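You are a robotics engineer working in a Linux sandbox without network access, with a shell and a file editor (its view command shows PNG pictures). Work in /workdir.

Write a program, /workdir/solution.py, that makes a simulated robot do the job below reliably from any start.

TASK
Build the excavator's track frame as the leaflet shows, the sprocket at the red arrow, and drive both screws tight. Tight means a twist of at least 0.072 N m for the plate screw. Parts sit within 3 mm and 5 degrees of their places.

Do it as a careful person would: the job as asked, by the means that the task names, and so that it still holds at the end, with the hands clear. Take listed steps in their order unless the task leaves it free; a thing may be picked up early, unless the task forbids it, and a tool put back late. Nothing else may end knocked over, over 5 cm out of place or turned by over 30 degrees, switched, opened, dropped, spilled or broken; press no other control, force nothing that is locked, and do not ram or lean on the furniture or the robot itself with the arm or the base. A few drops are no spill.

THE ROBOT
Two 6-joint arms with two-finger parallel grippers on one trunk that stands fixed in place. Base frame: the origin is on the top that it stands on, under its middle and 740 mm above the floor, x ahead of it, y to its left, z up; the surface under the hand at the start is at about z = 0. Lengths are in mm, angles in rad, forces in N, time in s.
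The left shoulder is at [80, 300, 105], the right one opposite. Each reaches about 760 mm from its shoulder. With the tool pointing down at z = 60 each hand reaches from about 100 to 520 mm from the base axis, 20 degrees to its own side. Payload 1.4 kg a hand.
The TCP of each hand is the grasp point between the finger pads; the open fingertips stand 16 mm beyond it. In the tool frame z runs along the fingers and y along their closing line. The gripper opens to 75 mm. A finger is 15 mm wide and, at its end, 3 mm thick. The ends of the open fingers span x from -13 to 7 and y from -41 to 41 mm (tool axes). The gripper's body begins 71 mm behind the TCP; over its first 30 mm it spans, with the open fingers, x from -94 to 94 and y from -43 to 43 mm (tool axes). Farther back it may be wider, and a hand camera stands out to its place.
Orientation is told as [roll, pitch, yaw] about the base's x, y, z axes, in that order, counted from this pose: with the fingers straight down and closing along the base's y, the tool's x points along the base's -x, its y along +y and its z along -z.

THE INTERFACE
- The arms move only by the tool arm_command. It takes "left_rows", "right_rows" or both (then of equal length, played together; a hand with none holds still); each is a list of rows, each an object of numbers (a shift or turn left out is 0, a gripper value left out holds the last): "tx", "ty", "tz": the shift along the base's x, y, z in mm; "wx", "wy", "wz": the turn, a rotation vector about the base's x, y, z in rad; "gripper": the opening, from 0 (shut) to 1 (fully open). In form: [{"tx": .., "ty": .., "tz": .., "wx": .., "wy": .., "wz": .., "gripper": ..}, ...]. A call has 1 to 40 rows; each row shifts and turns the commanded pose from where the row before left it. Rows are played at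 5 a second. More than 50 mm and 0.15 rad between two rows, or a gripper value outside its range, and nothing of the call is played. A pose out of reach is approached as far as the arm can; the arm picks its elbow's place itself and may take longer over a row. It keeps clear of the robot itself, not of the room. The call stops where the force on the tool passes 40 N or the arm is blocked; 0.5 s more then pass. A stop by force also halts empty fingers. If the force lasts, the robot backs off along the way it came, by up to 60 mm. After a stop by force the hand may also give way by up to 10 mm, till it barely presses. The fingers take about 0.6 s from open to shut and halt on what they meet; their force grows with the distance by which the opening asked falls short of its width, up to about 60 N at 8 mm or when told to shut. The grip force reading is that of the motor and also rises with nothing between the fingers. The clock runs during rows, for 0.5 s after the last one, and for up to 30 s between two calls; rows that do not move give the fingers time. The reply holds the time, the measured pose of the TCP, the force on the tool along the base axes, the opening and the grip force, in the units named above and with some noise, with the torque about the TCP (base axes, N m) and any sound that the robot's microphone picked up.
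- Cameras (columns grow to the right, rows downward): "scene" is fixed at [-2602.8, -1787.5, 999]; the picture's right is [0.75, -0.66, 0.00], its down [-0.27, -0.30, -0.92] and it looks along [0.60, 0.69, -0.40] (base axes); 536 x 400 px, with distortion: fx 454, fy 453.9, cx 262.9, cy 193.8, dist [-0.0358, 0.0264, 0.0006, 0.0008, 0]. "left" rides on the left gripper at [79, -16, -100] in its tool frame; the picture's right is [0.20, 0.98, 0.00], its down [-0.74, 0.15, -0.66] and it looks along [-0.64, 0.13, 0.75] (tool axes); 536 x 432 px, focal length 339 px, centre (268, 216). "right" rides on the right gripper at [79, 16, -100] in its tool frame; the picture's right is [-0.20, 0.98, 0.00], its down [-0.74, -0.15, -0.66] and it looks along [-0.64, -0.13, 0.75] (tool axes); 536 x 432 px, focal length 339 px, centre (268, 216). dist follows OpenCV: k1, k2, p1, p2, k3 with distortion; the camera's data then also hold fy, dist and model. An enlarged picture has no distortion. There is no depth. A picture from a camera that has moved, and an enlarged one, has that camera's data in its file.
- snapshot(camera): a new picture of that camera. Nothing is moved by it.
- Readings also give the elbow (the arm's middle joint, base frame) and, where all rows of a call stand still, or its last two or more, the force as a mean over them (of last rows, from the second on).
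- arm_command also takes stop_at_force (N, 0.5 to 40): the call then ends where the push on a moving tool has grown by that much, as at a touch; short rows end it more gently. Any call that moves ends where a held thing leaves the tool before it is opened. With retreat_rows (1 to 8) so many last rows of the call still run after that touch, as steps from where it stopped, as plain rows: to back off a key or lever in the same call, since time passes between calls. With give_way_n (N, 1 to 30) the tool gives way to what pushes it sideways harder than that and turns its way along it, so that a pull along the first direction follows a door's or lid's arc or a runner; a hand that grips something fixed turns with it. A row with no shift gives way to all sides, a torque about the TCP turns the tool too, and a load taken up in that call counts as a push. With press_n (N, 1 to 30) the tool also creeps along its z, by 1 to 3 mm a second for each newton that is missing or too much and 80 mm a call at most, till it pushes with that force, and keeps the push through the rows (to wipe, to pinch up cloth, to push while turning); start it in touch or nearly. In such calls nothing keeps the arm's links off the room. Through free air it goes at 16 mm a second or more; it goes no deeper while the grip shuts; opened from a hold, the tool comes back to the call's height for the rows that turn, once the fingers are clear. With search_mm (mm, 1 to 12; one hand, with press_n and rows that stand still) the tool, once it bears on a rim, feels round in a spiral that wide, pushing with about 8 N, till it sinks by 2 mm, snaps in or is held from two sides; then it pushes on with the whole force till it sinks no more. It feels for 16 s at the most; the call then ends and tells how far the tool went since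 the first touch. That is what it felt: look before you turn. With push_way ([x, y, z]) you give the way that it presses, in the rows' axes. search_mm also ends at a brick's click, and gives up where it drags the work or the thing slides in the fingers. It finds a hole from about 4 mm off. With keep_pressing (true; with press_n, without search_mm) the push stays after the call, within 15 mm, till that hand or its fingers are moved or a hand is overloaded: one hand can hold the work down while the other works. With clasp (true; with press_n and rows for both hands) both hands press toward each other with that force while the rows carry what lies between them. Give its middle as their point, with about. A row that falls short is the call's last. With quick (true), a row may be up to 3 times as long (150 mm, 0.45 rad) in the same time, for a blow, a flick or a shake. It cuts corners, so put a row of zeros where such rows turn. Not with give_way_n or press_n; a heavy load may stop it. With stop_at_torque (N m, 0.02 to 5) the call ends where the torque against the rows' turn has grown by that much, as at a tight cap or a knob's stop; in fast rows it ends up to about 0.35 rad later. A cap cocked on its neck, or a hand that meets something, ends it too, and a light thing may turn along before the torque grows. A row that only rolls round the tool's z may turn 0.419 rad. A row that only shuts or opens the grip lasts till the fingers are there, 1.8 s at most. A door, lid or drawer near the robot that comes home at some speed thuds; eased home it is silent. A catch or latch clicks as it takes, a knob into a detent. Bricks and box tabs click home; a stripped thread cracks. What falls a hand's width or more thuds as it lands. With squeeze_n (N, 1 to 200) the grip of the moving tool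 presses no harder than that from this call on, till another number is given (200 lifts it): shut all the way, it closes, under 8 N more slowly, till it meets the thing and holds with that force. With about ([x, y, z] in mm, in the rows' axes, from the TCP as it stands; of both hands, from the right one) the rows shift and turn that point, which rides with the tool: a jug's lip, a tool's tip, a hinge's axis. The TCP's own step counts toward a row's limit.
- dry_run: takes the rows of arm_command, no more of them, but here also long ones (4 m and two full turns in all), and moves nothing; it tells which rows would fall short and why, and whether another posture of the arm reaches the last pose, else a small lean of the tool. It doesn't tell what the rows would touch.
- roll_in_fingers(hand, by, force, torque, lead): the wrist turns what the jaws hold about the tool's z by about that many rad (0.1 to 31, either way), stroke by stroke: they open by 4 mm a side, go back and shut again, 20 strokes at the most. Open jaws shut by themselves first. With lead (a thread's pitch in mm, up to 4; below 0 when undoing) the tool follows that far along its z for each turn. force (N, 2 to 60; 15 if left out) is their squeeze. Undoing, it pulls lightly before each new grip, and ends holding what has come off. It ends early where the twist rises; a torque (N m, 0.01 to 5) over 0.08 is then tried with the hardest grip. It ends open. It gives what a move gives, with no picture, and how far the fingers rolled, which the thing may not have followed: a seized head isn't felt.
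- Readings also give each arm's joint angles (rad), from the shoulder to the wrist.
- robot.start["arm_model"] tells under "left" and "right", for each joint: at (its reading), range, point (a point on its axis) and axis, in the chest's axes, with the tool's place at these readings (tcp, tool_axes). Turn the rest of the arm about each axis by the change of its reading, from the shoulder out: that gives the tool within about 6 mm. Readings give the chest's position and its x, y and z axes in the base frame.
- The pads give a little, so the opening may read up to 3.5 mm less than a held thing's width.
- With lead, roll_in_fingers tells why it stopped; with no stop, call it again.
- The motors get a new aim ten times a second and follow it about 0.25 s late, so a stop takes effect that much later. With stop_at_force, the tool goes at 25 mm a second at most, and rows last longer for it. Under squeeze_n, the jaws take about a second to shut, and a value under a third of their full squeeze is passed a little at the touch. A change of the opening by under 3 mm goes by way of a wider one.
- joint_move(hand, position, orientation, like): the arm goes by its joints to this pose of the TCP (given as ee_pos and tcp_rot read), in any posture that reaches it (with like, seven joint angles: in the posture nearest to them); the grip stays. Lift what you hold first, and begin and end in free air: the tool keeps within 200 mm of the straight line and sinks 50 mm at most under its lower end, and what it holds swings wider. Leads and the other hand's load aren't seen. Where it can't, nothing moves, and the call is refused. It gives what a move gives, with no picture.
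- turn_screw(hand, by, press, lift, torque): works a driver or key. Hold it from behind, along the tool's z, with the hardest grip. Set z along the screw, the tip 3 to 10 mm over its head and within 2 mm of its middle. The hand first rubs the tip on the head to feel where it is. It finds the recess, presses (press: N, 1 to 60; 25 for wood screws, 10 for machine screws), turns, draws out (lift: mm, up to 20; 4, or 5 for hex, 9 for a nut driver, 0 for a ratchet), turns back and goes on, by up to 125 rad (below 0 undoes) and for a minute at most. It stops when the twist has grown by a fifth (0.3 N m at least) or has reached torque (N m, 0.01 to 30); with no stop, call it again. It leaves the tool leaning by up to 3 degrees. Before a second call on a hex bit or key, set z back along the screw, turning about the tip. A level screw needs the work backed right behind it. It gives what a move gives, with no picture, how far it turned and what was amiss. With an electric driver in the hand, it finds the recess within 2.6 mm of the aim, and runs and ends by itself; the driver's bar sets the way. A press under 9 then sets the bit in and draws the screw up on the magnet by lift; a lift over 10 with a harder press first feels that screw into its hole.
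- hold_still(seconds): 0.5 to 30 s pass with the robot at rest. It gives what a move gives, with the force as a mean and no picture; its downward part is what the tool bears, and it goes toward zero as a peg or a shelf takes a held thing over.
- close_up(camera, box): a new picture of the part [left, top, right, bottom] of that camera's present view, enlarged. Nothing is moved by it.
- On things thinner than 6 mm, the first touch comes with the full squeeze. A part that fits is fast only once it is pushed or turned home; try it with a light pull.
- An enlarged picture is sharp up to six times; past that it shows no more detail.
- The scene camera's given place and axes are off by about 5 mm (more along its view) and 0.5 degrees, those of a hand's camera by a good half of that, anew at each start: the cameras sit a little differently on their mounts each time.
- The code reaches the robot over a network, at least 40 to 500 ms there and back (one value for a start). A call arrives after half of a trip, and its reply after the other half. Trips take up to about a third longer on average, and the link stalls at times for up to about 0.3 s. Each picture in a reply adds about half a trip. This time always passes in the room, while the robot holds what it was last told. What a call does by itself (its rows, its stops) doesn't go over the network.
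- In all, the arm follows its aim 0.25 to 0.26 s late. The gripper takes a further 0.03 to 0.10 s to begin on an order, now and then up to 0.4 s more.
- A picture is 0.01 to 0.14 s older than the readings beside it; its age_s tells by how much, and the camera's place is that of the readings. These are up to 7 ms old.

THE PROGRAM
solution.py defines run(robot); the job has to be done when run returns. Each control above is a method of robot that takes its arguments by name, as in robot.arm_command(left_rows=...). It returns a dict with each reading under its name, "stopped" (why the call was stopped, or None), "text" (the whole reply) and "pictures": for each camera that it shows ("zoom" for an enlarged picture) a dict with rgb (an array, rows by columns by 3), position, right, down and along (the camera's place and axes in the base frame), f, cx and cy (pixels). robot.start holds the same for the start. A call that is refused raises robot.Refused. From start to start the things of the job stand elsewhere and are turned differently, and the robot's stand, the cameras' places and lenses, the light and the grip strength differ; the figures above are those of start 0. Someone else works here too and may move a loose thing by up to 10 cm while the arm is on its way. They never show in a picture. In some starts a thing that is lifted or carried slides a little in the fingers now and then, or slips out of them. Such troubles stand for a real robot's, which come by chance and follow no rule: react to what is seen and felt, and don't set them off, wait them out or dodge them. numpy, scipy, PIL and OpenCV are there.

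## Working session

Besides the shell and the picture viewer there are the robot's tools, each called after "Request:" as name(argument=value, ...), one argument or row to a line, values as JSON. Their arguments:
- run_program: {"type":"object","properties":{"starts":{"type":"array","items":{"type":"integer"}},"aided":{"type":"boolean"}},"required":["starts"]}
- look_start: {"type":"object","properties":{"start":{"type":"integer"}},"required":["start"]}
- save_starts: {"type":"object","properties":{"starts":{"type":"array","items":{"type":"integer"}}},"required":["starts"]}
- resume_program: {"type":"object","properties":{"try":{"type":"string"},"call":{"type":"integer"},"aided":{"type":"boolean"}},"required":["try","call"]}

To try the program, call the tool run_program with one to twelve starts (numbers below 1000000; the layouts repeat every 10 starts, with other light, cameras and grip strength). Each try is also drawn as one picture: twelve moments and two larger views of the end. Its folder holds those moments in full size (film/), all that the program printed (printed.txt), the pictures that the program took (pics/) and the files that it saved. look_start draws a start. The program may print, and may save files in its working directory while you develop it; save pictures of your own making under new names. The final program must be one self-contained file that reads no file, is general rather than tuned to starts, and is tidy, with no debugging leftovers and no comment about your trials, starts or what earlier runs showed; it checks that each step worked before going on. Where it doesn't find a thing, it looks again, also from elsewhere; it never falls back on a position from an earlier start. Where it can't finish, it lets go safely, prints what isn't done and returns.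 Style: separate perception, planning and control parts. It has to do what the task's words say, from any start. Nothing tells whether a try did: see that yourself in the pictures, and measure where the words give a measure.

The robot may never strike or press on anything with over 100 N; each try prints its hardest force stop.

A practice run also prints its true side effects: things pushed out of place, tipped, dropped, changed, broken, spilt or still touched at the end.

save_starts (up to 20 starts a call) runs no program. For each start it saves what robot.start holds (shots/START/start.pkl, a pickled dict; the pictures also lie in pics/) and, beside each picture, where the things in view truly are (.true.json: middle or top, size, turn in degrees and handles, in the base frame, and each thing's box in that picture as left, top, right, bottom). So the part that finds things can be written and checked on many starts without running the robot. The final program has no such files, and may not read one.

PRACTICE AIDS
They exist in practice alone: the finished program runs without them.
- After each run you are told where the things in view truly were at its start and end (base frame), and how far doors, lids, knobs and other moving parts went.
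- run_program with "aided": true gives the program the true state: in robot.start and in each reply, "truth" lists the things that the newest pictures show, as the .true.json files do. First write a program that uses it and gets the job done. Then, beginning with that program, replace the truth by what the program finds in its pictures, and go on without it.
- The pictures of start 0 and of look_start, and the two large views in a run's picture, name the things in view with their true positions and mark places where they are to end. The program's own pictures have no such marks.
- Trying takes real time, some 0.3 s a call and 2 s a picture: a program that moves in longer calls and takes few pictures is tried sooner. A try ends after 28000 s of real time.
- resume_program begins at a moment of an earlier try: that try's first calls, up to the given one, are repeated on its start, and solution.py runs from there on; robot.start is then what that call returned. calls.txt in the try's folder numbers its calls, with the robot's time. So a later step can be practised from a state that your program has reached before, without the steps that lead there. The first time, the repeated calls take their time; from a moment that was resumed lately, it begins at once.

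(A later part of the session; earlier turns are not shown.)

```bash
cd /workdir; cat src/i_job.py
```

```text
from h_bench import *
# ======================================================================================================
# Control: picking parts up and getting them to where they belong
# ======================================================================================================


def poised(load, tool, foot, axis=UP):
    """The pose close to that of the tool in which the load stands along the axis with its foot at that point."""
    return upright(tool @ load.pose, foot, axis) @ inverse(load.pose)


class Handler(Scout):
    """Picks loose parts up, sets them down and hands them on from arm to arm."""

    def __init__(self, robot):
        super().__init__(robot)
        self.hand, self.last_place = self.hands[0], None

    def pick(self, hand, thing, grasp):
        shape, tool = thing.shape, grasp.tool
        self.hand, self.last_place = hand, thing.middle
        self.travel(hand, grasp.postures[0], pick_opening(shape))
        self.bench.loose.remove(thing)
        for height, reach, within in ((45, 20, 3.0), (6, 4, 0.5)):
            hand.go(raised_to(tool, thing.hull[:, 2].max() + height), 12, within)
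            view = hand.look(thing.middle, 2 * (max(shape.radius, 12 * thing.lies) + reach) + 25)
            fit = fit_lying([view], shape, thing.pose, reach, np.radians(np.arange(-24, 25, 6)) if thing.lies else shape.turns)
            if not fit.good:
                raise Setback(f"the {shape.name} isn't where it was seen")
            swing = turn(UP * (top_heading(fit.pose) - top_heading(thing.pose)) * thing.lies)
            thing.pose = fit.pose if thing.lies else upright(fit.pose, fit.pose[:3, 3])
            tool = grip_pose(thing, swing @ tool[:3, :3])
        if hand.lower(tool) > 3:
            raise Setback(f"something is in the way at the {shape.name}")
        held = inverse(hand.tool) @ thing.pose
        held[1, 3] = 0
        hand.grip(30)
        hand.load = Thing(shape, held)
        if not hand.holds:
            raise Setback(f"the fingers missed the {shape.name}")
        hand.rise()

    def measure_load(self, hand, others=(), keep_depth=False):
        """Measures how the part sits between the fingers; returns the picture."""
        shape = hand.load.shape
        view = hand.look(apply(hand.carried, UP * shape.height / 3), 2 * shape.radius + 34)
        fit = fit_held(view, shape, hand.carried, others)
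        if not fit.good:
            raise Setback(f"the {shape.name} isn't seen between the fingers")
        seen = at_distance(fit.pose, view.eye, norm(hand.carried[:3, 3] - view.eye)) if keep_depth else fit.pose
        hand.load.pose = inverse(view.tool) @ seen
        return view

    def set_down(self, hand, grasp):
        """Sets the load on the table at that grasp; it then has to be found anew."""
        def aim(height):
            return shifted(grasp.tool, (height - apply(grasp.tool @ load.pose, load.shape.hull)[:, 2].min()) * UP)

        load = hand.load
        self.travel(hand, grasp.postures[0])
        hand.go(aim(8), 10, 1.0)
        hand.lower(aim(-0.5), lean=3.0)
        self.last_place = hand.carried[:3, 3]
        hand.open(pick_opening(load.shape))
        hand.rise(stride=6)

    def spots(self, near):
        """Free places on the table where a part can be left for either arm, the handiest first."""
        spots = self.bench.free_spots(38)
        reach = [np.abs(np.linalg.norm(spots - hand.arm.base, axis=1) - 330) for hand in self.ready]
        return spots[np.argsort(np.max(reach, axis=0) + 0.1 * np.linalg.norm(spots - near, axis=1))][:90:3]

    def put_aside(self, hand):
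        """Stands the load on a free place."""
        for spot in self.spots(hand.carried[:3, 3]):
            if put := plan_put(hand.arm, hand.load, spot, self.columns(hand), hand.load.shape.safe_lean):
                return self.set_down(hand, put)
        raise Setback(f"there is no place to leave the {hand.load.shape.name}")

    def transfer(self, hand, thing, foot, lean=0.0):
        return plan_transfer(hand.arm, thing, foot, self.columns(hand, thing.middle), self.columns(hand, foot), lean)

    def direct_route(self, things, foot):
        """The hand, part and transfer that best bring one of these parts straight to that point, or None."""
        for hand in self.ready:
            if any(hand.arm.radius(thing.middle) < 640 for thing in things):
                self.park(but=hand)
                routes = [(hand, thing, transfer) for thing in things if (transfer := self.transfer(hand, thing, foot))]
                if routes:
                    return max(routes, key=lambda route: route[2].merit)
        return None

    def relay_route(self, things, foot):
        """The hand, part and transfer that bring one of these parts to where it can be taken on from, or None."""
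        self.park()
        movers = [(hand, thing) for thing in things for hand in self.ready
                  if any(plan_pick(hand.arm, thing, tilt, self.columns(hand, thing.middle)) for tilt in (0, 0.3, 0.6, 0.7))]
        spots = [spot for spot in self.spots(foot) if movers]
        handy = (spot for spot in spots
                 if any(self.transfer(hand, Thing(things[0].shape, pose(spot)), foot) for hand in self.ready))
        for spot, (hand, thing) in itertools.product(itertools.islice(handy, 5), movers):
            if transfer := self.transfer(hand, thing, spot, thing.shape.safe_lean * thing.lies):
                return hand, thing, transfer
        for spot, (hand, thing) in itertools.product(spots[:8], movers):
            if thing.lies and (transfer := plan_turning(hand.arm, thing, spot, self.columns(hand, thing.middle))):
                return hand, thing, transfer
        return None

    def fetch(self, shape, foot):
        """Gets a part of that shape into a hand, over that point; returns the hand and the grasp that sets it there."""
        bench = self.bench
        for _ in range(6):
            if load := self.hand.load:
                put = load.shape is shape and plan_put(self.hand.arm, load, foot, self.columns(self.hand, foot))
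                if put:
                    self.travel(self.hand, put.postures[0])
                    return self.hand, put
                self.put_aside(self.hand)
            self.take_stock(self.last_place)
            things = [thing for thing in bench.loose if thing.shape is shape]
            if not things:
                bench.mistaken.clear()
                raise Setback(f"no {shape.name} is to be seen")
            if route := self.direct_route(things, foot):
                self.pick(*route[:2], route[2].pick)
            elif route := self.relay_route(things, foot):
                self.pick(*route[:2], route[2].pick)
                self.set_down(route[0], route[2].put)
            elif len(self.ready) < len(self.hands):
                self.prepare(self.hands[1])
            else:
                bench.mistaken += [thing.hull for thing in things]
                bench.loose = [thing for thing in bench.loose if thing not in things]
        raise Setback(f"no {shape.name} can be brought to its place")


# ======================================================================================================
# The job
# ======================================================================================================

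ATTEMPTS = 6


class Builder(Handler):
    """Takes the leaflet's steps in their order."""

    def steps(self):
        """Each step as its name and the function that takes it."""
        yield "finding the frame and the parts", self.survey
        for number, seat in enumerate(SEATS, 1):
            yield f"fitting part {number} ({seat.shape.name})", partial(self.mount, seat)
        yield "laying the side plate on", self.lay_plate
        for number, post in enumerate(POSTS, 1):
            yield f"setting screw {number}", partial(self.set_screw, post)
        for number, post in enumerate(POSTS, 1):
            yield f"driving screw {number}", partial(self.drive_screw, post)
        yield "trying screw 1 once more", partial(self.drive_screw, POSTS[0])

    def build(self):
        """Takes all steps; returns the names of those that aren't done."""
        steps = list(self.steps())
        while steps and self.persist(*steps[0]):
            steps.pop(0)
        self.withdraw()
        return [name for name, _ in steps]

    def persist(self, name, step):
        for attempt in range(ATTEMPTS):
            try:
                if attempt:
                    self.recover()
                step()
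                return True
            except Setback as setback:
                print(f"Setback in {name}: {setback}")
        return False

    def free_hands(self):
        """Opens fingers that are down and hold nothing, and lifts both hands."""
        for hand in self.hands:
            hand.rest()
            if not hand.holds and apply(hand.tool, FINGERTIP)[2] < TRAVEL_LEVEL - 10:
                hand.open(min(hand.opening + 6, FULL_OPENING))
            hand.load = hand.load if hand.holds else None
            hand.rise(stride=5)

    def recover(self):
        """Gets clear after a setback, and looks where the frame and the plate are now."""
        bench = self.bench
        if self.hand.load:
            self.last_place = self.hand.carried[:3, 3]
            if self.hand.load.shape is PLATE:
                bench.plate = Thing(PLATE, levelled(self.hand.carried, REST_LEVEL))
        self.free_hands()
        if self.hand.load and self.hand.load.shape is PLATE:
            bench.plate = None
        if self.hand in self.ready:
            for sheet in bench.sheets[bench.plate_on:]:
                self.find_again(self.hand, sheet)

    def withdraw(self):
        """Leaves what a hand still holds on the table, and parks both arms."""
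        with suppress(Setback):
            self.free_hands()
            if self.hand.load and self.hand.load.shape is PLATE:
                self.lay_plate_down(self.hand, self.bench.rest)
            elif self.hand.load:
                self.put_aside(self.hand)
        with suppress(Setback):
            self.park()

    def survey(self):
        if not self.ready:
            self.unfold()
        for hand in self.hands:
            if len(self.bench.sheets) < 2 or not self.ready:
                self.prepare(hand)
        if len(self.bench.sheets) < 2:
            raise Setback("the frame or the side plate isn't to be seen")
        self.take_stock()

    def measure(self, hand, sheet, close=None):
        """Measures the frame or the plate under the hand, in a wide picture and a close one from the same place."""
        others = [(hand.load.shape, hand.carried)] if hand.load else []
        views = [hand.look()] + [close] * bool(close)
        fit = fit_lying(views, sheet.shape, sheet.pose, 10, np.radians(np.arange(-4.5, 5, 1.5)), others)
        if not fit.good:
            raise Setback(f"the {sheet.shape.name} isn't where it was")
        sheet.pose = fit.pose
        if self.bench.plate_on:
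            self.bench.frame.pose = levelled(fit.pose, 0.0)

    def mount(self, seat):
        """Slides a part down its pin."""
        def aim(level):
            return poised(hand.load, put.tool, apply(frame.pose, (*seat.at, level)), frame.pose[:3, 2])

        bench, frame, shape = self.bench, self.bench.frame, seat.shape
        if seat in bench.filled:
            return self.check_seat(self.hand, seat)
        frame.pose = levelled(frame.pose, 0.0)
        hand, put = self.fetch(shape, apply(frame.pose, (*seat.at, seat.level)))
        hand.go(aim(seat.pin_top + 14), 8, 1.5)
        self.measure(hand, frame, self.measure_load(hand))
        hand.go(aim(seat.pin_top + 3), 8, 0.6)
        for _ in range(5):
            hand.go(aim(seat.entry + 3), 4, 0.5)
            self.measure(hand, frame, self.measure_load(hand))
            hand.settle(aim(seat.entry + 2))
            if hand.lower(aim(seat.entry - 5), 2.0) < 1:
                break
        else:
            raise Setback(f"the {shape.name} doesn't go over its pin")
        hand.lower(aim(seat.level + 0.5), 5.0)
        hand.open(release_opening(shape))
        bench.fill(seat)
        hand.rise(55, 8)
        self.check_seat(hand, seat)

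    def check_seat(self, hand, seat):
        """Looks whether a part is down on its seat; one that isn't counts as loose again."""
        bench, place = self.bench, self.bench.frame.pose @ seat.pose
        others = [(other.shape, bench.frame.pose @ other.pose) for other in bench.filled if other.at != seat.at]
        view = hand.look(apply(place, UP * 14), 2 * seat.shape.radius + 50)
        fit = fit_on_pin(view, seat.shape, place, (0, 4, 8, 13, 18, 23), others)
        hand.rise()
        if fit.good and fit.pose[2, 3] - place[2, 3] < 2.5:
            return
        bench.empty(seat)
        self.last_place = place[:3, 3]
        if fit.good:
            bench.loose.append(Thing(seat.shape, fit.pose))
        raise Setback(f"the {seat.shape.name} isn't down on its seat")

    def lift_plate(self):
        bench, plate = self.bench, self.bench.plate
        seat = levelled(bench.frame.pose, POST_TOP)
        for hand in self.hands:
            if hand not in self.ready:
                self.prepare(hand)
            self.park(but=hand)
            hold = plan_plate_hold(hand.arm, plate.pose, seat, self.columns(hand, plate=False))
            if hold is not None:
                break
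        else:
            raise Setback("no arm can both lift the side plate and lay it on")
        self.hand = hand
        self.travel(hand, hand.arm.solve(raised_to(plate.pose @ hold, TRAVEL_LEVEL)), PLATE_OPENING)
        for height in (28, 10):
            hand.go(shifted(plate.pose @ hold, (height + 2) * UP), 10, 0.6)
            self.measure(hand, plate)
        if hand.lower(plate.pose @ hold) > 2.5:
            raise Setback("something is in the way at the side plate")
        held = inverse(hand.tool) @ plate.pose
        hand.grip(60)
        hand.load = Thing(PLATE, held)
        if not hand.holds:
            raise Setback("the fingers missed the side plate")
        bench.plate, bench.rest = None, plate.pose if bench.rest is None else bench.rest
        hand.rise(stride=6)

    def lay_plate_down(self, hand, place):
        tool = place @ inverse(hand.load.pose)
        self.travel(hand, hand.arm.solve(raised_to(tool, TRAVEL_LEVEL)))
        hand.go(shifted(tool, 10 * UP), 8, 1.0)
        hand.lower(tool)
        hand.open(PLATE_OPENING)
        self.bench.plate = Thing(PLATE, place)
        hand.rise()

    def lay_plate(self):
        """Lays the side plate over all pins, arrow over arrow."""
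        def aim(level, aside=0.0):
            return frame.pose @ pose((0, aside, level)) @ inverse(hand.load.pose)

        def roomy(aside):
            grasp = judge_grasp(hand.arm, aim(48, aside), PLATE_WIDTH, columns, 50)
            return (grasp and keeps_clear(hand.arm, grasp.postures)
                    and clearance(arm_balls(hand.arm, grasp.postures[1], PLATE_WIDTH, load_balls(PLATE, hand.load.pose)), columns) > 6)

        bench, frame = self.bench, self.bench.frame
        if not self.hand.load:
            self.lift_plate()
        hand, columns = self.hand, self.columns(self.hand)
        frame.pose = levelled(frame.pose, 0.0)
        sides = [next(filter(roomy, (75 * side, 60 * side, 45 * side)), None) for side in (-1, 1)]
        sides = list(filter(None, sides)) or [0.0]
        self.travel(hand, hand.arm.solve(aim(TRAVEL_LEVEL, sides[0])))
        for _ in range(3):
            hand.rise(48)
            seen = []
            for aside in sides:
                hand.line(aim(48, aside), 15)
                hand.rest()
                self.measure_plate_in_hand(hand)
                self.measure(hand, frame)
                seen.append(frame.pose)
            frame.pose = nudged(seen[0], difference(seen[-1], seen[0]) / 2)
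            hand.line(aim(44), 10)
            for _ in range(3):
                hand.go(aim(AXLE_TOP + 3), 4, 0.4)
                if hand.lower(aim(POST_TOP), 2.0) < 2:
                    return self.release_plate(hand)
        raise Setback("the side plate doesn't go over the pins")

    def measure_plate_in_hand(self, hand):
        view = hand.look()
        guess = search(view, PLATE, hand.carried, 12, np.radians(np.arange(-4, 5)))[0]
        fit = refine([view], PLATE, guess, [3] * 3 + [0.04] * 3)
        if not fit.good:
            raise Setback("the side plate isn't seen between the fingers")
        hand.load.pose = inverse(view.tool) @ fit.pose

    def release_plate(self, hand):
        bench = self.bench
        bench.plate = Thing(PLATE, hand.carried)
        hand.open(PLATE_OPENING)
        hand.rise(stride=8)
        self.measure(hand, bench.plate)
        off = difference(bench.plate.pose, bench.frame.pose @ pose(POST_TOP * UP))
        if off[2] > 3.5 or norm(off[:2]) > 3:
            raise Setback("the side plate isn't down on the posts")
        bench.plate_on = True

    def set_screw(self, post):
        """Sets a screw through the plate into its post."""
        def aim(height, aside=0.0):
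            return poised(hand.load, put.tool, apply(plate.pose, (post[0], post[1] + aside, PLATE_THICKNESS + height)))

        def height_of(point):
            return apply(inverse(plate.pose), point)[2] - PLATE_THICKNESS

        bench, plate = self.bench, self.bench.plate
        hand, put = self.fetch(SCREW, apply(plate.pose, (*post, -2)))
        hand.go(aim(8, -6), 8, 1.0)
        self.measure(hand, plate, self.measure_load(hand))
        hand.line(aim(3, -6), 8)
        if not hand.touch_down(12):
            raise Setback("the screw doesn't meet the plate")
        view = self.measure_load(hand)
        self.measure(hand, plate, view)
        foot = hand.carried[:3, 3]
        distance = norm(foot - view.eye) * height_of(view.eye) / (height_of(view.eye) - height_of(foot))
        hand.load.pose = inverse(hand.tool) @ at_distance(hand.carried, view.eye, distance)
        for _ in range(10):
            hand.play([-2.5 * SINK])
            hand.line(aim(2.5), 3)
            self.measure(hand, plate, self.measure_load(hand, keep_depth=True))
            hand.settle(aim(1.5), 0.5)
            hand.play([SINK * (height_of(hand.carried[:3, 3]) + 2.5) / 4] * 4)
            hand.play([SINK])
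            if height_of(hand.carried[:3, 3]) < -1.5:
                hand.lower(aim(SCREW_TRAVEL - SCREW_LENGTH), 2.0, 3.0)
                self.measure_load(hand, [(PLATE, plate.pose)], keep_depth=True)
                if height_of(hand.carried[:3, 3]) < -3:
                    break
                hand.play([-2.5 * SINK] * 2)
        else:
            raise Setback("the screw doesn't go into its hole")
        hand.open(SCREW_OPENING)
        hand.line(shifted(hand.tool, 6 * UP), 3)
        gap = self.gap_under_head(hand, post, (SCREW_TRAVEL, 7, 9))
        hand.rise()
        if gap is None:
            self.last_place = apply(plate.pose, (*post, 0))
            raise Setback("the screw doesn't stand in its hole")
        bench.screwed[post] = gap

    def gap_under_head(self, hand, post, guesses):
        """Measures the plate and how high a screw's head stands over it; None where the screw isn't seen."""
        plate = self.bench.plate
        close = hand.look(apply(plate.pose, (*post, PLATE_THICKNESS + guesses[0])), 40)
        self.measure(hand, plate, close)
        home = plate.pose @ pose((*post, PLATE_THICKNESS - SCREW_LENGTH))
        fit = fit_on_pin(close, SCREW, home, guesses, [(PLATE, plate.pose)])
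        return float(fit.pose[2, 3] - home[2, 3]) if fit.good else None

    def drive_screw(self, post):
        """Turns a screw in with the fingertips, stroke by stroke, until twice in a row its twist stops the hand."""
        def over_post(height):
            return apply(plate.pose, (*post, PLATE_THICKNESS + height))

        def grip_height():
            return max(bench.screwed[post] - 0.5, 1.0)

        bench, plate = self.bench, self.bench.plate
        for hand in self.ready:
            self.park(but=hand)
            first, last = plan_stroke(hand.arm, over_post(1), self.columns(hand, over_post(1)))
            if first - last > 0.5:
                break
        else:
            raise Setback("no hand has room to turn the screw")
        self.hand, rotation, stops = hand, hand_rotation(first), 0
        self.travel(hand, hand.arm.solve(tips_at(over_post(TRAVEL_LEVEL - POST_TOP), rotation)), SCREW_OPENING)
        hand.go(tips_at(over_post(14), rotation), 10, 1.5)
        self.measure(hand, plate)
        for _ in range(int(60 / (first - last)) + 6):
            hand.go(tips_at(over_post(grip_height() + 1), rotation), 3, 1.5)
            gap = self.gap_under_head(hand, post, [bench.screwed[post]])
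            bench.screwed[post] = bench.screwed[post] if gap is None else gap
            if stops >= 2 and bench.screwed[post] < 1:
                return hand.rise()
            hand.settle(tips_at(over_post(grip_height()), rotation), 0.7)
            hand.grip(20)
            if hand.opening < 5:
                raise Setback("the fingers missed the screw's head")
            stopped = hand.twirl(over_post(grip_height()), first, last, 0.05 if stops else 0.14, stop_at_torque=0.1)
            stops = stops + 1 if stopped else 0
            reached = first - 1.6 + wrap(hand_yaw(hand.tool) - first + 1.6)
            bench.screwed[post] = max(0.0, bench.screwed[post] - SCREW_PITCH * (first - reached) / (2 * np.pi))
            hand.open(SCREW_OPENING)
            hand.play([-1.5 * SINK])
            hand.twirl(over_post(grip_height() + 1.5), reached, first)
        raise Setback("the screw doesn't get tight")


def run(robot):
    undone = Builder(robot).build()
    print("Not done: " + "; ".join(undone) + "." if undone else "The track frame is built and both screws are tight.")
```

```bash
cd /workdir; cat src/a_geometry.py src/b_shapes.py src/c_arm.py
```

```text
"""Builds the excavator's track frame as its leaflet shows and drives both screws tight.

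Parts of this file: geometry, the known shapes, the arm model, perception, planning, control, the job.
Lengths are in mm and angles in rad.  A pose is a 4 x 4 matrix.
"""
import itertools
from contextlib import suppress
from dataclasses import dataclass
from functools import cache, cached_property, partial

import cv2
import numpy as np
from scipy.spatial import ConvexHull
from scipy.spatial.transform import Rotation

# ======================================================================================================
# Geometry
# ======================================================================================================

UP = np.array([0.0, 0.0, 1.0])
FINGERS_DOWN = np.diag([-1.0, 1.0, -1.0])


def unit(v):
    return v / np.maximum(np.linalg.norm(v, axis=-1, keepdims=True), 1e-12)


def norm(v):
    return float(np.linalg.norm(v))


def wrap(angle):
    return (angle + np.pi) % (2 * np.pi) - np.pi


def cross(a, b):
    return np.array([a[1] * b[2] - a[2] * b[1], a[2] * b[0] - a[0] * b[2], a[0] * b[1] - a[1] * b[0]])


def turn(vector):
    """The rotation matrix of a rotation vector."""
    x, y, z = vector
    angle = (x * x + y * y + z * z) ** 0.5
    if angle < 1e-12:
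        return np.eye(3)
    k = np.array([[0, -z, y], [z, 0, -x], [-y, x, 0]]) / angle
    return np.eye(3) + np.sin(angle) * k + (1 - np.cos(angle)) * k @ k


def turn_of(matrix):
    """The rotation vector of a rotation matrix."""
    return Rotation.from_matrix(matrix[:3, :3]).as_rotvec()


def turn_between(a, b):
    """The least rotation that takes direction a to direction b."""
    axis = cross(a, b)
    return turn(unit(axis) * np.arctan2(norm(axis), np.dot(a, b)))


def pose(position=(0, 0, 0), rotation=None):
    result = np.eye(4)
    result[:3, 3] = position
    if rotation is not None:
        result[:3, :3] = rotation
    return result


def flat_pose(x, y, yaw=0.0, z=0.0):
    return pose((x, y, z), turn((0, 0, yaw)))


def inverse(p):
    return pose(-p[:3, :3].T @ p[:3, 3], p[:3, :3].T)


def apply(p, points):
    return np.asarray(points, float) @ p[:3, :3].T + p[:3, 3]


def shifted(p, shift):
    return pose(p[:3, 3] + shift, p[:3, :3])


def turned_about(point, rotation):
    return pose(point - rotation @ point, rotation)


def nudged(p, step):
    """The pose shifted by step[:3] and turned about its own origin by step[3:]."""
    return pose(p[:3, 3] + step[:3], turn(step[3:]) @ p[:3, :3])


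def difference(a, b):
    """The step that nudges pose b onto pose a."""
    return np.concatenate([a[:3, 3] - b[:3, 3], turn_of(a[:3, :3] @ b[:3, :3].T)])


def yaw_of(p):
    return float(np.arctan2(p[1, 0], p[0, 0]))


def lean_of(p):
    return float(np.arccos(np.clip(p[2, 2], -1, 1)))


def heading(angle):
    return np.array([np.cos(angle), np.sin(angle), 0.0])


def hand_rotation(yaw, tilt=0.0):
    """Fingers down and closing level, the camera facing along yaw, the tips swung forward by tilt."""
    return turn((0, 0, yaw)) @ turn((0, -tilt, 0)) @ FINGERS_DOWN


def hand_yaw(tool):
    return float(np.arctan2(-tool[0, 1], tool[1, 1]))


def levelled(p, z):
    return flat_pose(*p[:2, 3], yaw_of(p), z)


def upright(part, point, axis=UP):
    """The part's pose with its foot at the point, turned as little as possible to stand along the axis."""
    return pose(point, turn_between(part[:3, 2], axis) @ part[:3, :3])


def at_distance(p, eye, distance):
    """The pose slid along the line of sight until it is that far from the eye."""
    return pose(eye + distance * unit(p[:3, 3] - eye), p[:3, :3])
from a_geometry import *
# ======================================================================================================
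# The known shapes: the edges that a camera sees of each, and the solids with which it hides other things
# ======================================================================================================


def line_edge(a, b, count, inset=0.0):
    """Points along a straight edge, each with its tangent: rows of six numbers."""
    a, b = np.array(a, float), np.array(b, float)
    along = unit(b - a)
    steps = inset + (norm(b - a) - 2 * inset) * (np.arange(count) + 0.5) / count
    return np.hstack([a + steps[:, None] * along, np.tile(along, (count, 1))])


def circle_edge(x, y, z, radius, count):
    angle = 2 * np.pi * (np.arange(count) + 0.5) / count
    c, s, zero = np.cos(angle), np.sin(angle), np.zeros(count)
    return np.column_stack([x + radius * c, y + radius * s, z + zero, -s, c, zero])


@dataclass
class Cylinder:
    radius: float
    bottom: float
    top: float
    x: float = 0.0
    y: float = 0.0

    @property
    def hull(self):
        return np.vstack([circle_edge(self.x, self.y, z, self.radius, 16)[:, :3] for z in (self.bottom, self.top)])

    def hides(self, points, eye, margin):
        rays = eye - points
        rise = np.where(np.abs(rays[:, 2]) < 1e-6, 1e-6, rays[:, 2])
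        ends = (np.array([[self.bottom - margin], [self.top + margin]]) - points[:, 2]) / rise
        first, last = np.maximum(ends.min(0), 0), np.minimum(ends.max(0), 1)
        offset = points[:, :2] - (self.x, self.y)
        nearest = -(offset * rays[:, :2]).sum(1) / np.maximum((rays[:, :2] ** 2).sum(1), 1e-9)
        closest = offset + rays[:, :2] * np.clip(nearest, first, np.maximum(first, last))[:, None]
        return (first < last) & (np.linalg.norm(closest, axis=1) < self.radius + margin)


class Convex:
    def __init__(self, corners):
        self.corners = np.array(corners, float)
        self.planes = np.unique(ConvexHull(self.corners).equations.round(6), axis=0)

    @classmethod
    def box(cls, xs, ys, zs):
        return cls(list(itertools.product(xs, ys, zs)))

    def distance(self, points):
        """A lower bound of the distance from the solid; negative inside."""
        return (points @ self.planes[:, :3].T + self.planes[:, 3]).max(-1)

    def hides(self, points, eye, margin):
        start = points @ self.planes[:, :3].T + self.planes[:, 3] - margin
        slope = (eye - points) @ self.planes[:, :3].T
        crossing = -start / np.where(np.abs(slope) < 1e-9, 1e-9, slope)
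        first = np.where(slope < -1e-9, crossing, 0).max(1)
        last = np.where(slope > -1e-9, crossing, 1).min(1)
        return np.maximum(first, 0) < np.minimum(last, 1)


def unhidden(edges, eye, solids, margin):
    seen = np.ones(len(edges), bool)
    for solid in solids:
        seen &= ~solid.hides(edges[:, :3], eye, margin)
    return seen


def prism_edges(sides, bottom, top, eye, spacing, inset):
    """The silhouette of upright walls, each given by its two corners in counterclockwise order."""
    edges = []
    for a, b in sides:
        facing = np.dot(eye[:2] - a, (b[1] - a[1], a[0] - b[0])) > 0
        z = bottom if facing else top
        edges.append(line_edge((*a, z), (*b, z), int(norm(b - a) / spacing) + 1, inset))
    return edges


class Turned:
    """A part made on a lathe, standing on its z axis.

    steps are its stacked cylinders and marks further circles on its top; held with the fingertips at grip_level
    it is grip_width wide.  Fallen over, it rests on the two rims (radius, z) of rests_on; let go with a lean
    of up to safe_lean, it rights itself.
    """
    turns = (0.0,)

    def __init__(self, name, steps, marks, grip_level, grip_width, rests_on=None):
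        self.name, self.marks, self.rests_on = name, marks, rests_on
        self.grip_level, self.grip_width = grip_level, grip_width
        self.solids = [Cylinder(*step) for step in steps]
        self.radius = max(solid.radius for solid in self.solids)
        self.height = max(z for _, z in marks)
        self.safe_lean = 0.3 if self.solids[0].radius > 5 else 0.0

    @property
    def hull(self):
        return Cylinder(self.radius, 0, self.height).hull

    @property
    def lying(self):
        """Its pose when it has fallen over along x, or None for a part that doesn't stay so."""
        if self.rests_on is None:
            return None
        (low_radius, low), (high_radius, high) = self.rests_on
        rotation = turn((0, np.arctan2(high - low, high_radius - low_radius), 0))
        return pose(-(rotation @ (low_radius, 0, low))[2] * UP, rotation)

    def round_edges(self, eye, solids):
        edges = [circle_edge(0, 0, z, radius, 24) for radius, z in self.marks]
        radii = [0] + [solid.radius for solid in solids] + [0]
        for below, solid, above in zip(radii, solids, radii[2:]):
            count = 36 if solid.radius < 20 else 56
            edges += [circle_edge(0, 0, z, solid.radius, count)
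                      for z, neighbour in ((solid.bottom, below), (solid.top, above)) if neighbour < solid.radius]
            graze = np.arccos(min(1.0, solid.radius / max(norm(eye[:2]), 1e-6)))
            for side in (-graze, graze):
                foot = heading(np.arctan2(eye[1], eye[0]) + side) * solid.radius
                edges.append(line_edge(foot + solid.bottom * UP, foot + solid.top * UP,
                                       int(round(solid.top - solid.bottom)) // 2 + 1))
        return edges

    def edges(self, eye):
        edges = np.vstack(self.round_edges(eye, self.solids))
        return edges[unhidden(edges, eye, self.solids, -0.08)]


class Sprocket(Turned):
    turns = np.radians(np.arange(-12, 12, 2.4))
    tooth = np.array([(23.5, -3.4), (29, -1.1), (29, 1.1), (23.5, 3.4)])

    def __init__(self):
        super().__init__("drive sprocket", [(23, 5, 11), (12, 11, 19.5)], [(6.95, 20), (6.25, 19.3)], 14, 24)
        self.radius = 29.0
        teeth = [self.tooth @ turn(UP * angle)[:2, :2] for angle in np.radians(np.arange(0, 360, 24))]
        self.sides = [side for tooth in teeth for side in zip(tooth, tooth[1:])]

    def edges(self, eye):
        edges = np.vstack(self.round_edges(eye, self.solids[1:]) + prism_edges(self.sides, 5, 10.8, eye, 2.5, 0.3))
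        return edges[unhidden(edges, eye, self.solids, -0.08)]


BUSH = Turned("axle bush", [(9.5, 0, 3), (6, 3, 22.2)], [(4.75, 23), (4.2, 22.45)], 9, 12, [(9.5, 3), (6, 22.2)])
TRACK_ROLLER = Turned("track roller", [(12, 0.4, 2.9), (10.2, 2.9, 20), (12, 20, 22.5)], [(4, 23), (3.3, 22.3)],
                      10, 24, [(12, 0.4), (12, 22.5)])
CARRIER_ROLLER = Turned("carrier roller", [(8, 0.4, 8), (7, 8, 15), (8, 15, 22.5)], [(7.5, 23), (4, 23), (3.3, 22.3)],
                        10, 16, [(8, 0.4), (8, 22.5)])
IDLER = Turned("idler wheel", [(24, 0.4, 7), (26.5, 7, 13), (24, 13, 19.6)], [(6.95, 20), (6.25, 19.3)], 4, 53)
SPROCKET = Sprocket()
SCREW = Turned("plate screw", [(2.5, 0.5, 12), (4.6, 12, 14.8)], [(3.7, 15.7), (2.9, 15.7)], 9.5, 9,
               [(2.5, 0.5), (4.6, 12)])
PARTS = [BUSH, TRACK_ROLLER, CARRIER_ROLLER, IDLER, SPROCKET, SCREW]

OUTLINE = np.array([(-88, -28), (88, -28), (134, -13), (134, 9), (80, 28), (-80, 28), (-134, 9), (-134, -13)], float)
ARROW = np.array([(-111, -2), (-83.5, -12), (-83.5, 8)])
AXLES = [(-122, -2), (122, -2)]
TRACK_PINS = [(-69, -21), (-23, -21), (23, -21), (69, -21)]
CARRIER_PINS = [(-70, 21), (70, 21)]
POSTS = [(-30, 10), (36, 10)]
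REST_LEVEL, BLOCK_LEVEL, PLATE_WIDTH = 14.0, 12.0, 56.0
SCREW_LENGTH, SCREW_PITCH, SCREW_TRAVEL = 12.0, 0.8, 5.0
SHEET, FLANGE, POST_TOP, PIN_TOP, AXLE_TOP, PLATE_THICKNESS = 5.0, 3.0, 29.0, 33.2, 36.0, 4.0


def sheet_rim(spacing):
    """Points around the outline of frame and side plate."""
    corners = np.column_stack([OUTLINE, np.zeros(len(OUTLINE))])
    return np.vstack([line_edge(a, b, int(norm(b - a) / spacing) + 1)[:, :3] for a, b in zip(corners, np.roll(corners, -1, 0))])


def sheet_edges(eye, bottom, top, face):
    """The outline that frame and side plate share, and the red arrow on the face of both."""
    edges = prism_edges(zip(OUTLINE, np.roll(OUTLINE, -1, 0)), bottom, top, eye, 3.5, 5)
    return edges + [line_edge((*a, face), (*b, face), 10, 2.5) for a, b in zip(ARROW, np.roll(ARROW, -1, 0))]


def sheet_hull(top):
    return np.array([(*corner, z) for corner in OUTLINE for z in (0, top)])


class Frame:
    """The track frame, with the parts on it that hide some of its edges."""
    name, radius = "track frame", 134.0
    pins = ([Cylinder(4.0, SHEET, 34.7, *at) for at in AXLES]
            + [Cylinder(2.95, SHEET, 31.95, *at) for at in TRACK_PINS + CARRIER_PINS]
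            + [Cylinder(4.9, SHEET, 28.5, *at) for at in POSTS])

    def __init__(self, seats=()):
        self.parts = [Cylinder(seat.shape.radius, seat.level, seat.level + seat.shape.height, *seat.at) for seat in seats]
        self.solids = self.pins + self.parts
        self.hull = np.vstack([sheet_hull(SHEET)] + [solid.hull for solid in self.solids])

    def edges(self, eye):
        sheet = np.vstack(sheet_edges(eye, 0.7, 4.7, SHEET))
        tops = np.vstack([circle_edge(pin.x, pin.y, pin.top, pin.radius, 14) for pin in self.pins]
                         + [circle_edge(*at, 28.5, 2.2, 10) for at in POSTS])
        return np.vstack([sheet[unhidden(sheet, eye, self.solids, 1.0)], tops[unhidden(tops, eye, self.parts, 0.3)]])


class Plate:
    name, radius = "side plate", 134.0
    hull = sheet_hull(PLATE_THICKNESS)
    solids = [Convex(hull)]
    holes = [(at, 4.3) for at in AXLES] + [(at, 3.4) for at in TRACK_PINS + CARRIER_PINS] + [(at, 2.8) for at in POSTS]

    def edges(self, eye):
        rims = [circle_edge(*at, PLATE_THICKNESS, radius, 14) for at, radius in self.holes]
        return np.vstack(sheet_edges(eye, 0, PLATE_THICKNESS, PLATE_THICKNESS) + rims)


class ArmFoot:
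    """The sheet by which an arm is fixed to the table, with the arm's base on it."""
    radius = 100.0

    def edges(self, eye):
        sides = [line_edge((x, -90, 3), (x, 90, 3), 40) for x in (-35, 35)]
        ends = [line_edge((-25, y, 3), (25, y, 3), 14) for y in (-100, 100)]
        holes = [circle_edge(x, y, 3, 3.3, 8) for x in (-20, 20) for y in (-90, -50, 50, 90)]
        edges = np.vstack(sides + ends + holes)
        return edges[unhidden(edges, eye, [Cylinder(42, 0, 140)], 0)]


class Fingertips:
    """The outline of the ends of both fingers when they are fully open, in the tool's frame."""
    lines = [((5, 0, 15.8), (-5.5, 0, 16), 5), ((-6, 0, 15.3), (-15, 0, 6), 8), ((5, 0, 15.6), (5, 1, 15.6), 1),
             ((5, 1.3, 16.2), (5, 2.3, 16.2), 2), ((5, 3.1, 14.8), (5, 7.5, -9), 16)]

    def edges(self, eye):
        return np.vstack([line_edge(*(np.add(end, (0, FULL_OPENING / 2, 0)) * (1, side, 1) for end in (a, b)), count)
                          for side in (-1, 1) for a, b, count in self.lines])


FRAME, PLATE, ARM_FOOT, FINGERTIPS = Frame(), Plate(), ArmFoot(), Fingertips()
FULL_OPENING = 75.0


@dataclass(eq=False)
class Seat:
    """Where on the frame a part belongs, and the levels of the pin's top and of the tightest place that it goes over."""
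    shape: Turned
    at: tuple
    level: float
    pin_top: float
    entry: float

    @property
    def pose(self):
        return flat_pose(*self.at, z=self.level)


@dataclass(eq=False)
class Thing:
    shape: object
    pose: np.ndarray

    @property
    def hull(self):
        return apply(self.pose, self.shape.hull)

    @property
    def middle(self):
        return self.hull.mean(0)

    @property
    def lies(self):
        """Whether it has fallen over."""
        return lean_of(self.pose) > 0.7


# In the leaflet's order; the first axle is the one at the red arrow.
SEATS = ([Seat(BUSH, at, SHEET, AXLE_TOP, AXLE_TOP) for at in AXLES]
         + [Seat(shape, at, SHEET + FLANGE, AXLE_TOP, SHEET + BUSH.height) for shape, at in zip((SPROCKET, IDLER), AXLES)]
         + [Seat(TRACK_ROLLER, at, SHEET, PIN_TOP, PIN_TOP) for at in TRACK_PINS]
         + [Seat(CARRIER_ROLLER, at, SHEET, PIN_TOP, PIN_TOP) for at in CARRIER_PINS])


@cache
def gripper_solids(opening):
    """Both fingers, each in two pieces, and the gripper's body, in the tool's frame."""
    sections = [(16.5, -5.5, 5, 3), (6, -15, 6, 4.7), (-10, -22, 6, 8), (-58, -44, 6, 34)]
    fingers = [Convex([(x, side * (opening / 2 + y), z) for z, back, front, thick in piece
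                       for x in (back, front) for y in (0, thick)])
               for side in (-1, 1) for piece in (sections[:3], sections[2:])]
    return fingers + [Convex.box((-75, 6), (-90, 90), (-100, -56))]
from a_geometry import *
# ======================================================================================================
# The arm model
# ======================================================================================================

JOINTS = [0, 1, 3, 4, 5, 6]
FINGERTIP = np.array([0.0, 0.0, 16.0])


def read_tool(reply, side):
    angles = reply[side + "_tcp_rot"]
    return pose(reply[side + "_ee_pos"], Rotation.from_euler("xyz", angles).as_matrix() @ FINGERS_DOWN)


def read_joints(reply, side):
    return np.array(reply[side + "_joint angles"])[JOINTS]


def read_camera(picture):
    axes = np.array([picture["right"], picture["down"], picture["along"]]).T
    return pose(picture["position"], Rotation.from_matrix(axes).as_matrix())


@dataclass
class Posture:
    """A point on and the direction of each joint's axis, and the torque that the arm's weight puts on it."""
    points: np.ndarray
    axes: np.ndarray
    torques: np.ndarray

    @property
    def leans(self):
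        """To which side of its slack each joint is pressed, from -1 to 1."""
        return np.tanh(8 * self.torques)


class ArmModel:
    """An arm's kinematics, and what is known of the errors between its motor readings and where it really is.

    permits is a function that asks the robot whether it would take up a list of joint readings.
    """

    OFFSET, GIVE, SLACK = slice(0, 6), slice(6, 12), slice(12, 18)
    BASE_TURN, BASE_SHIFT, TOOL_SHIFT, CAMERA_TURN = slice(18, 21), slice(21, 24), slice(24, 27), slice(27, 30)
    ERROR_SPREAD = np.r_[np.radians([2, 1.5, 1.5, 2.5, 2.5, 2.5]), np.radians([0.01, 0.06, 0.08, 0.3, 0.6, 0.8]),
                         np.radians([0.01, 0.1, 0.1, 0.15, 0.15, 0.15]), np.radians([0.5, 1.5, 0.01]), 8, 8, 0.7,
                         [1.5] * 3, [0.006] * 3]
    USUAL_ERRORS = np.r_[np.zeros(6), np.radians([0, 0.06, 0.06, 0.45, 0.8, 0]), np.zeros(18)]

    def __init__(self, start, side, permits=None):
        self.permits = permits
        model = start["arm_model"][side]
        chest = pose(start["chest position"], np.array(start["chest axes"]).T)
        self.rest = np.array(model["at"])[JOINTS]
        self.low, self.high = np.array(model["range"])[JOINTS].T
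        self.points = apply(chest, model["point"])[JOINTS]
        self.axes = unit(np.array(model["axis"])[JOINTS] @ chest[:3, :3].T)
        self.rest_tool = chest @ pose(model["tcp"], Rotation.from_matrix(np.array(model["tool_axes"]).T).as_matrix())
        self.base = self.points[0] * [1, 1, 0]
        self.sense = np.sign(self.axes[0, 2])
        self.given_mount = inverse(read_tool(start, side)) @ read_camera(start["pictures"][side])
        self.mount = self.given_mount
        self.errors = self.USUAL_ERRORS
        self.certainty = np.diag(1 / self.ERROR_SPREAD ** 2)

    def forward(self, q):
        """The tool's pose as it is read at these joint readings, and the joints' points and axes."""
        rotation, shift = np.eye(3), np.zeros(3)
        points, axes = np.empty((6, 3)), np.empty((6, 3))
        for i in range(6):
            points[i], axes[i] = rotation @ self.points[i] + shift, rotation @ self.axes[i]
            rotation = rotation @ turn(self.axes[i] * (q[i] - self.rest[i]))
            shift = points[i] - rotation @ self.points[i]
        return pose(shift, rotation) @ self.rest_tool, points, axes

    def posture(self, q):
        tool, points, axes = self.forward(q)
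        masses = np.array([(points[1] + points[2]) / 2, (points[2] + points[3]) / 2, points[4],
                           apply(tool, (-30, 0, -110))])
        weights = np.array([13.7, 9.8, 7.8, 8.8]) / 1000
        carried = np.array([1, 2, 4, 5]) >= np.arange(6)[:, None]
        arms = masses - points[:, None]
        moments = arms[..., 0] * axes[:, None, 1] - arms[..., 1] * axes[:, None, 0]
        return Posture(points, axes, (moments * carried) @ weights)

    def base_error(self):
        return shifted(turned_about(self.points[0], turn(self.errors[self.BASE_TURN])), self.errors[self.BASE_SHIFT])

    def joint_errors(self, posture):
        return self.errors[self.OFFSET] + self.errors[self.GIVE] * posture.torques + self.errors[self.SLACK] * posture.leans

    def bend(self, posture):
        motion = self.base_error()
        for point, axis, angle in zip(posture.points, posture.axes, self.joint_errors(posture)):
            motion = motion @ turned_about(point, turn(axis * angle))
        return motion

    def real(self, posture, reading):
        """Where the tool is when it is read so."""
        return self.bend(posture) @ reading @ pose(self.errors[self.TOOL_SHIFT])

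    def reading(self, posture, tool):
        """How the tool is read when it is there."""
        return inverse(self.bend(posture)) @ tool @ pose(-self.errors[self.TOOL_SHIFT])

    def real_at(self, q):
        return self.real(self.posture(q), self.forward(q)[0])

    @property
    def camera_on_tool(self):
        return turned_about(FINGERTIP, turn(self.errors[self.CAMERA_TURN])) @ self.mount

    def sensitivity(self, posture, tool, point):
        """How each error shifts and turns a thing that the camera sees at this point."""
        def about(centres, axes):
            return np.hstack([np.cross(axes, point - centres), axes])

        joints = about(posture.points, posture.axes)
        return np.vstack([joints, joints * posture.torques[:, None], joints * posture.leans[:, None],
                          about(self.points[0], np.eye(3)), np.eye(3, 6), tool[:3, :3].T @ np.eye(3, 6),
                          about(apply(tool, FINGERTIP), tool[:3, :3].T)]).T

    def azimuth(self, point):
        return float(np.arctan2(point[1] - self.base[1], point[0] - self.base[0]))

    def radius(self, point):
        return norm(np.asarray(point)[:2] - self.base[:2])

    def solve(self, tool, near=None, margin=0.03):
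        """The joint readings that really put the tool there, or None where it is out of reach."""
        tool = inverse(self.base_error()) @ tool @ pose(-self.errors[self.TOOL_SHIFT])
        if near is None:
            azimuth = self.azimuth(apply(tool, (-43, 0, -166)))
            roll = wrap(azimuth - hand_yaw(tool))
            near = np.array([self.sense * azimuth, 0.4, 1.6, 1.0, np.pi / 2, self.sense * roll])
        q = np.array(near, float)
        weights = np.array([1, 1, 1, 200, 200, 200])
        for _ in range(20):
            now, points, axes = self.forward(q)
            miss = difference(tool, now) * weights
            if norm(miss) < 0.05:
                q = q - self.joint_errors(self.posture(q))
                return q if np.all((q > self.low + margin) & (q < self.high - margin)) else None
            jacobian = np.vstack([np.cross(axes, now[:3, 3] - points).T, 200 * axes.T])
            step = np.linalg.solve(jacobian.T @ jacobian + np.eye(6), jacobian.T @ miss)
            q = np.clip(q + step * min(1, 0.6 / np.abs(step).max()), self.low - 0.3, self.high + 0.3)
        return None
```

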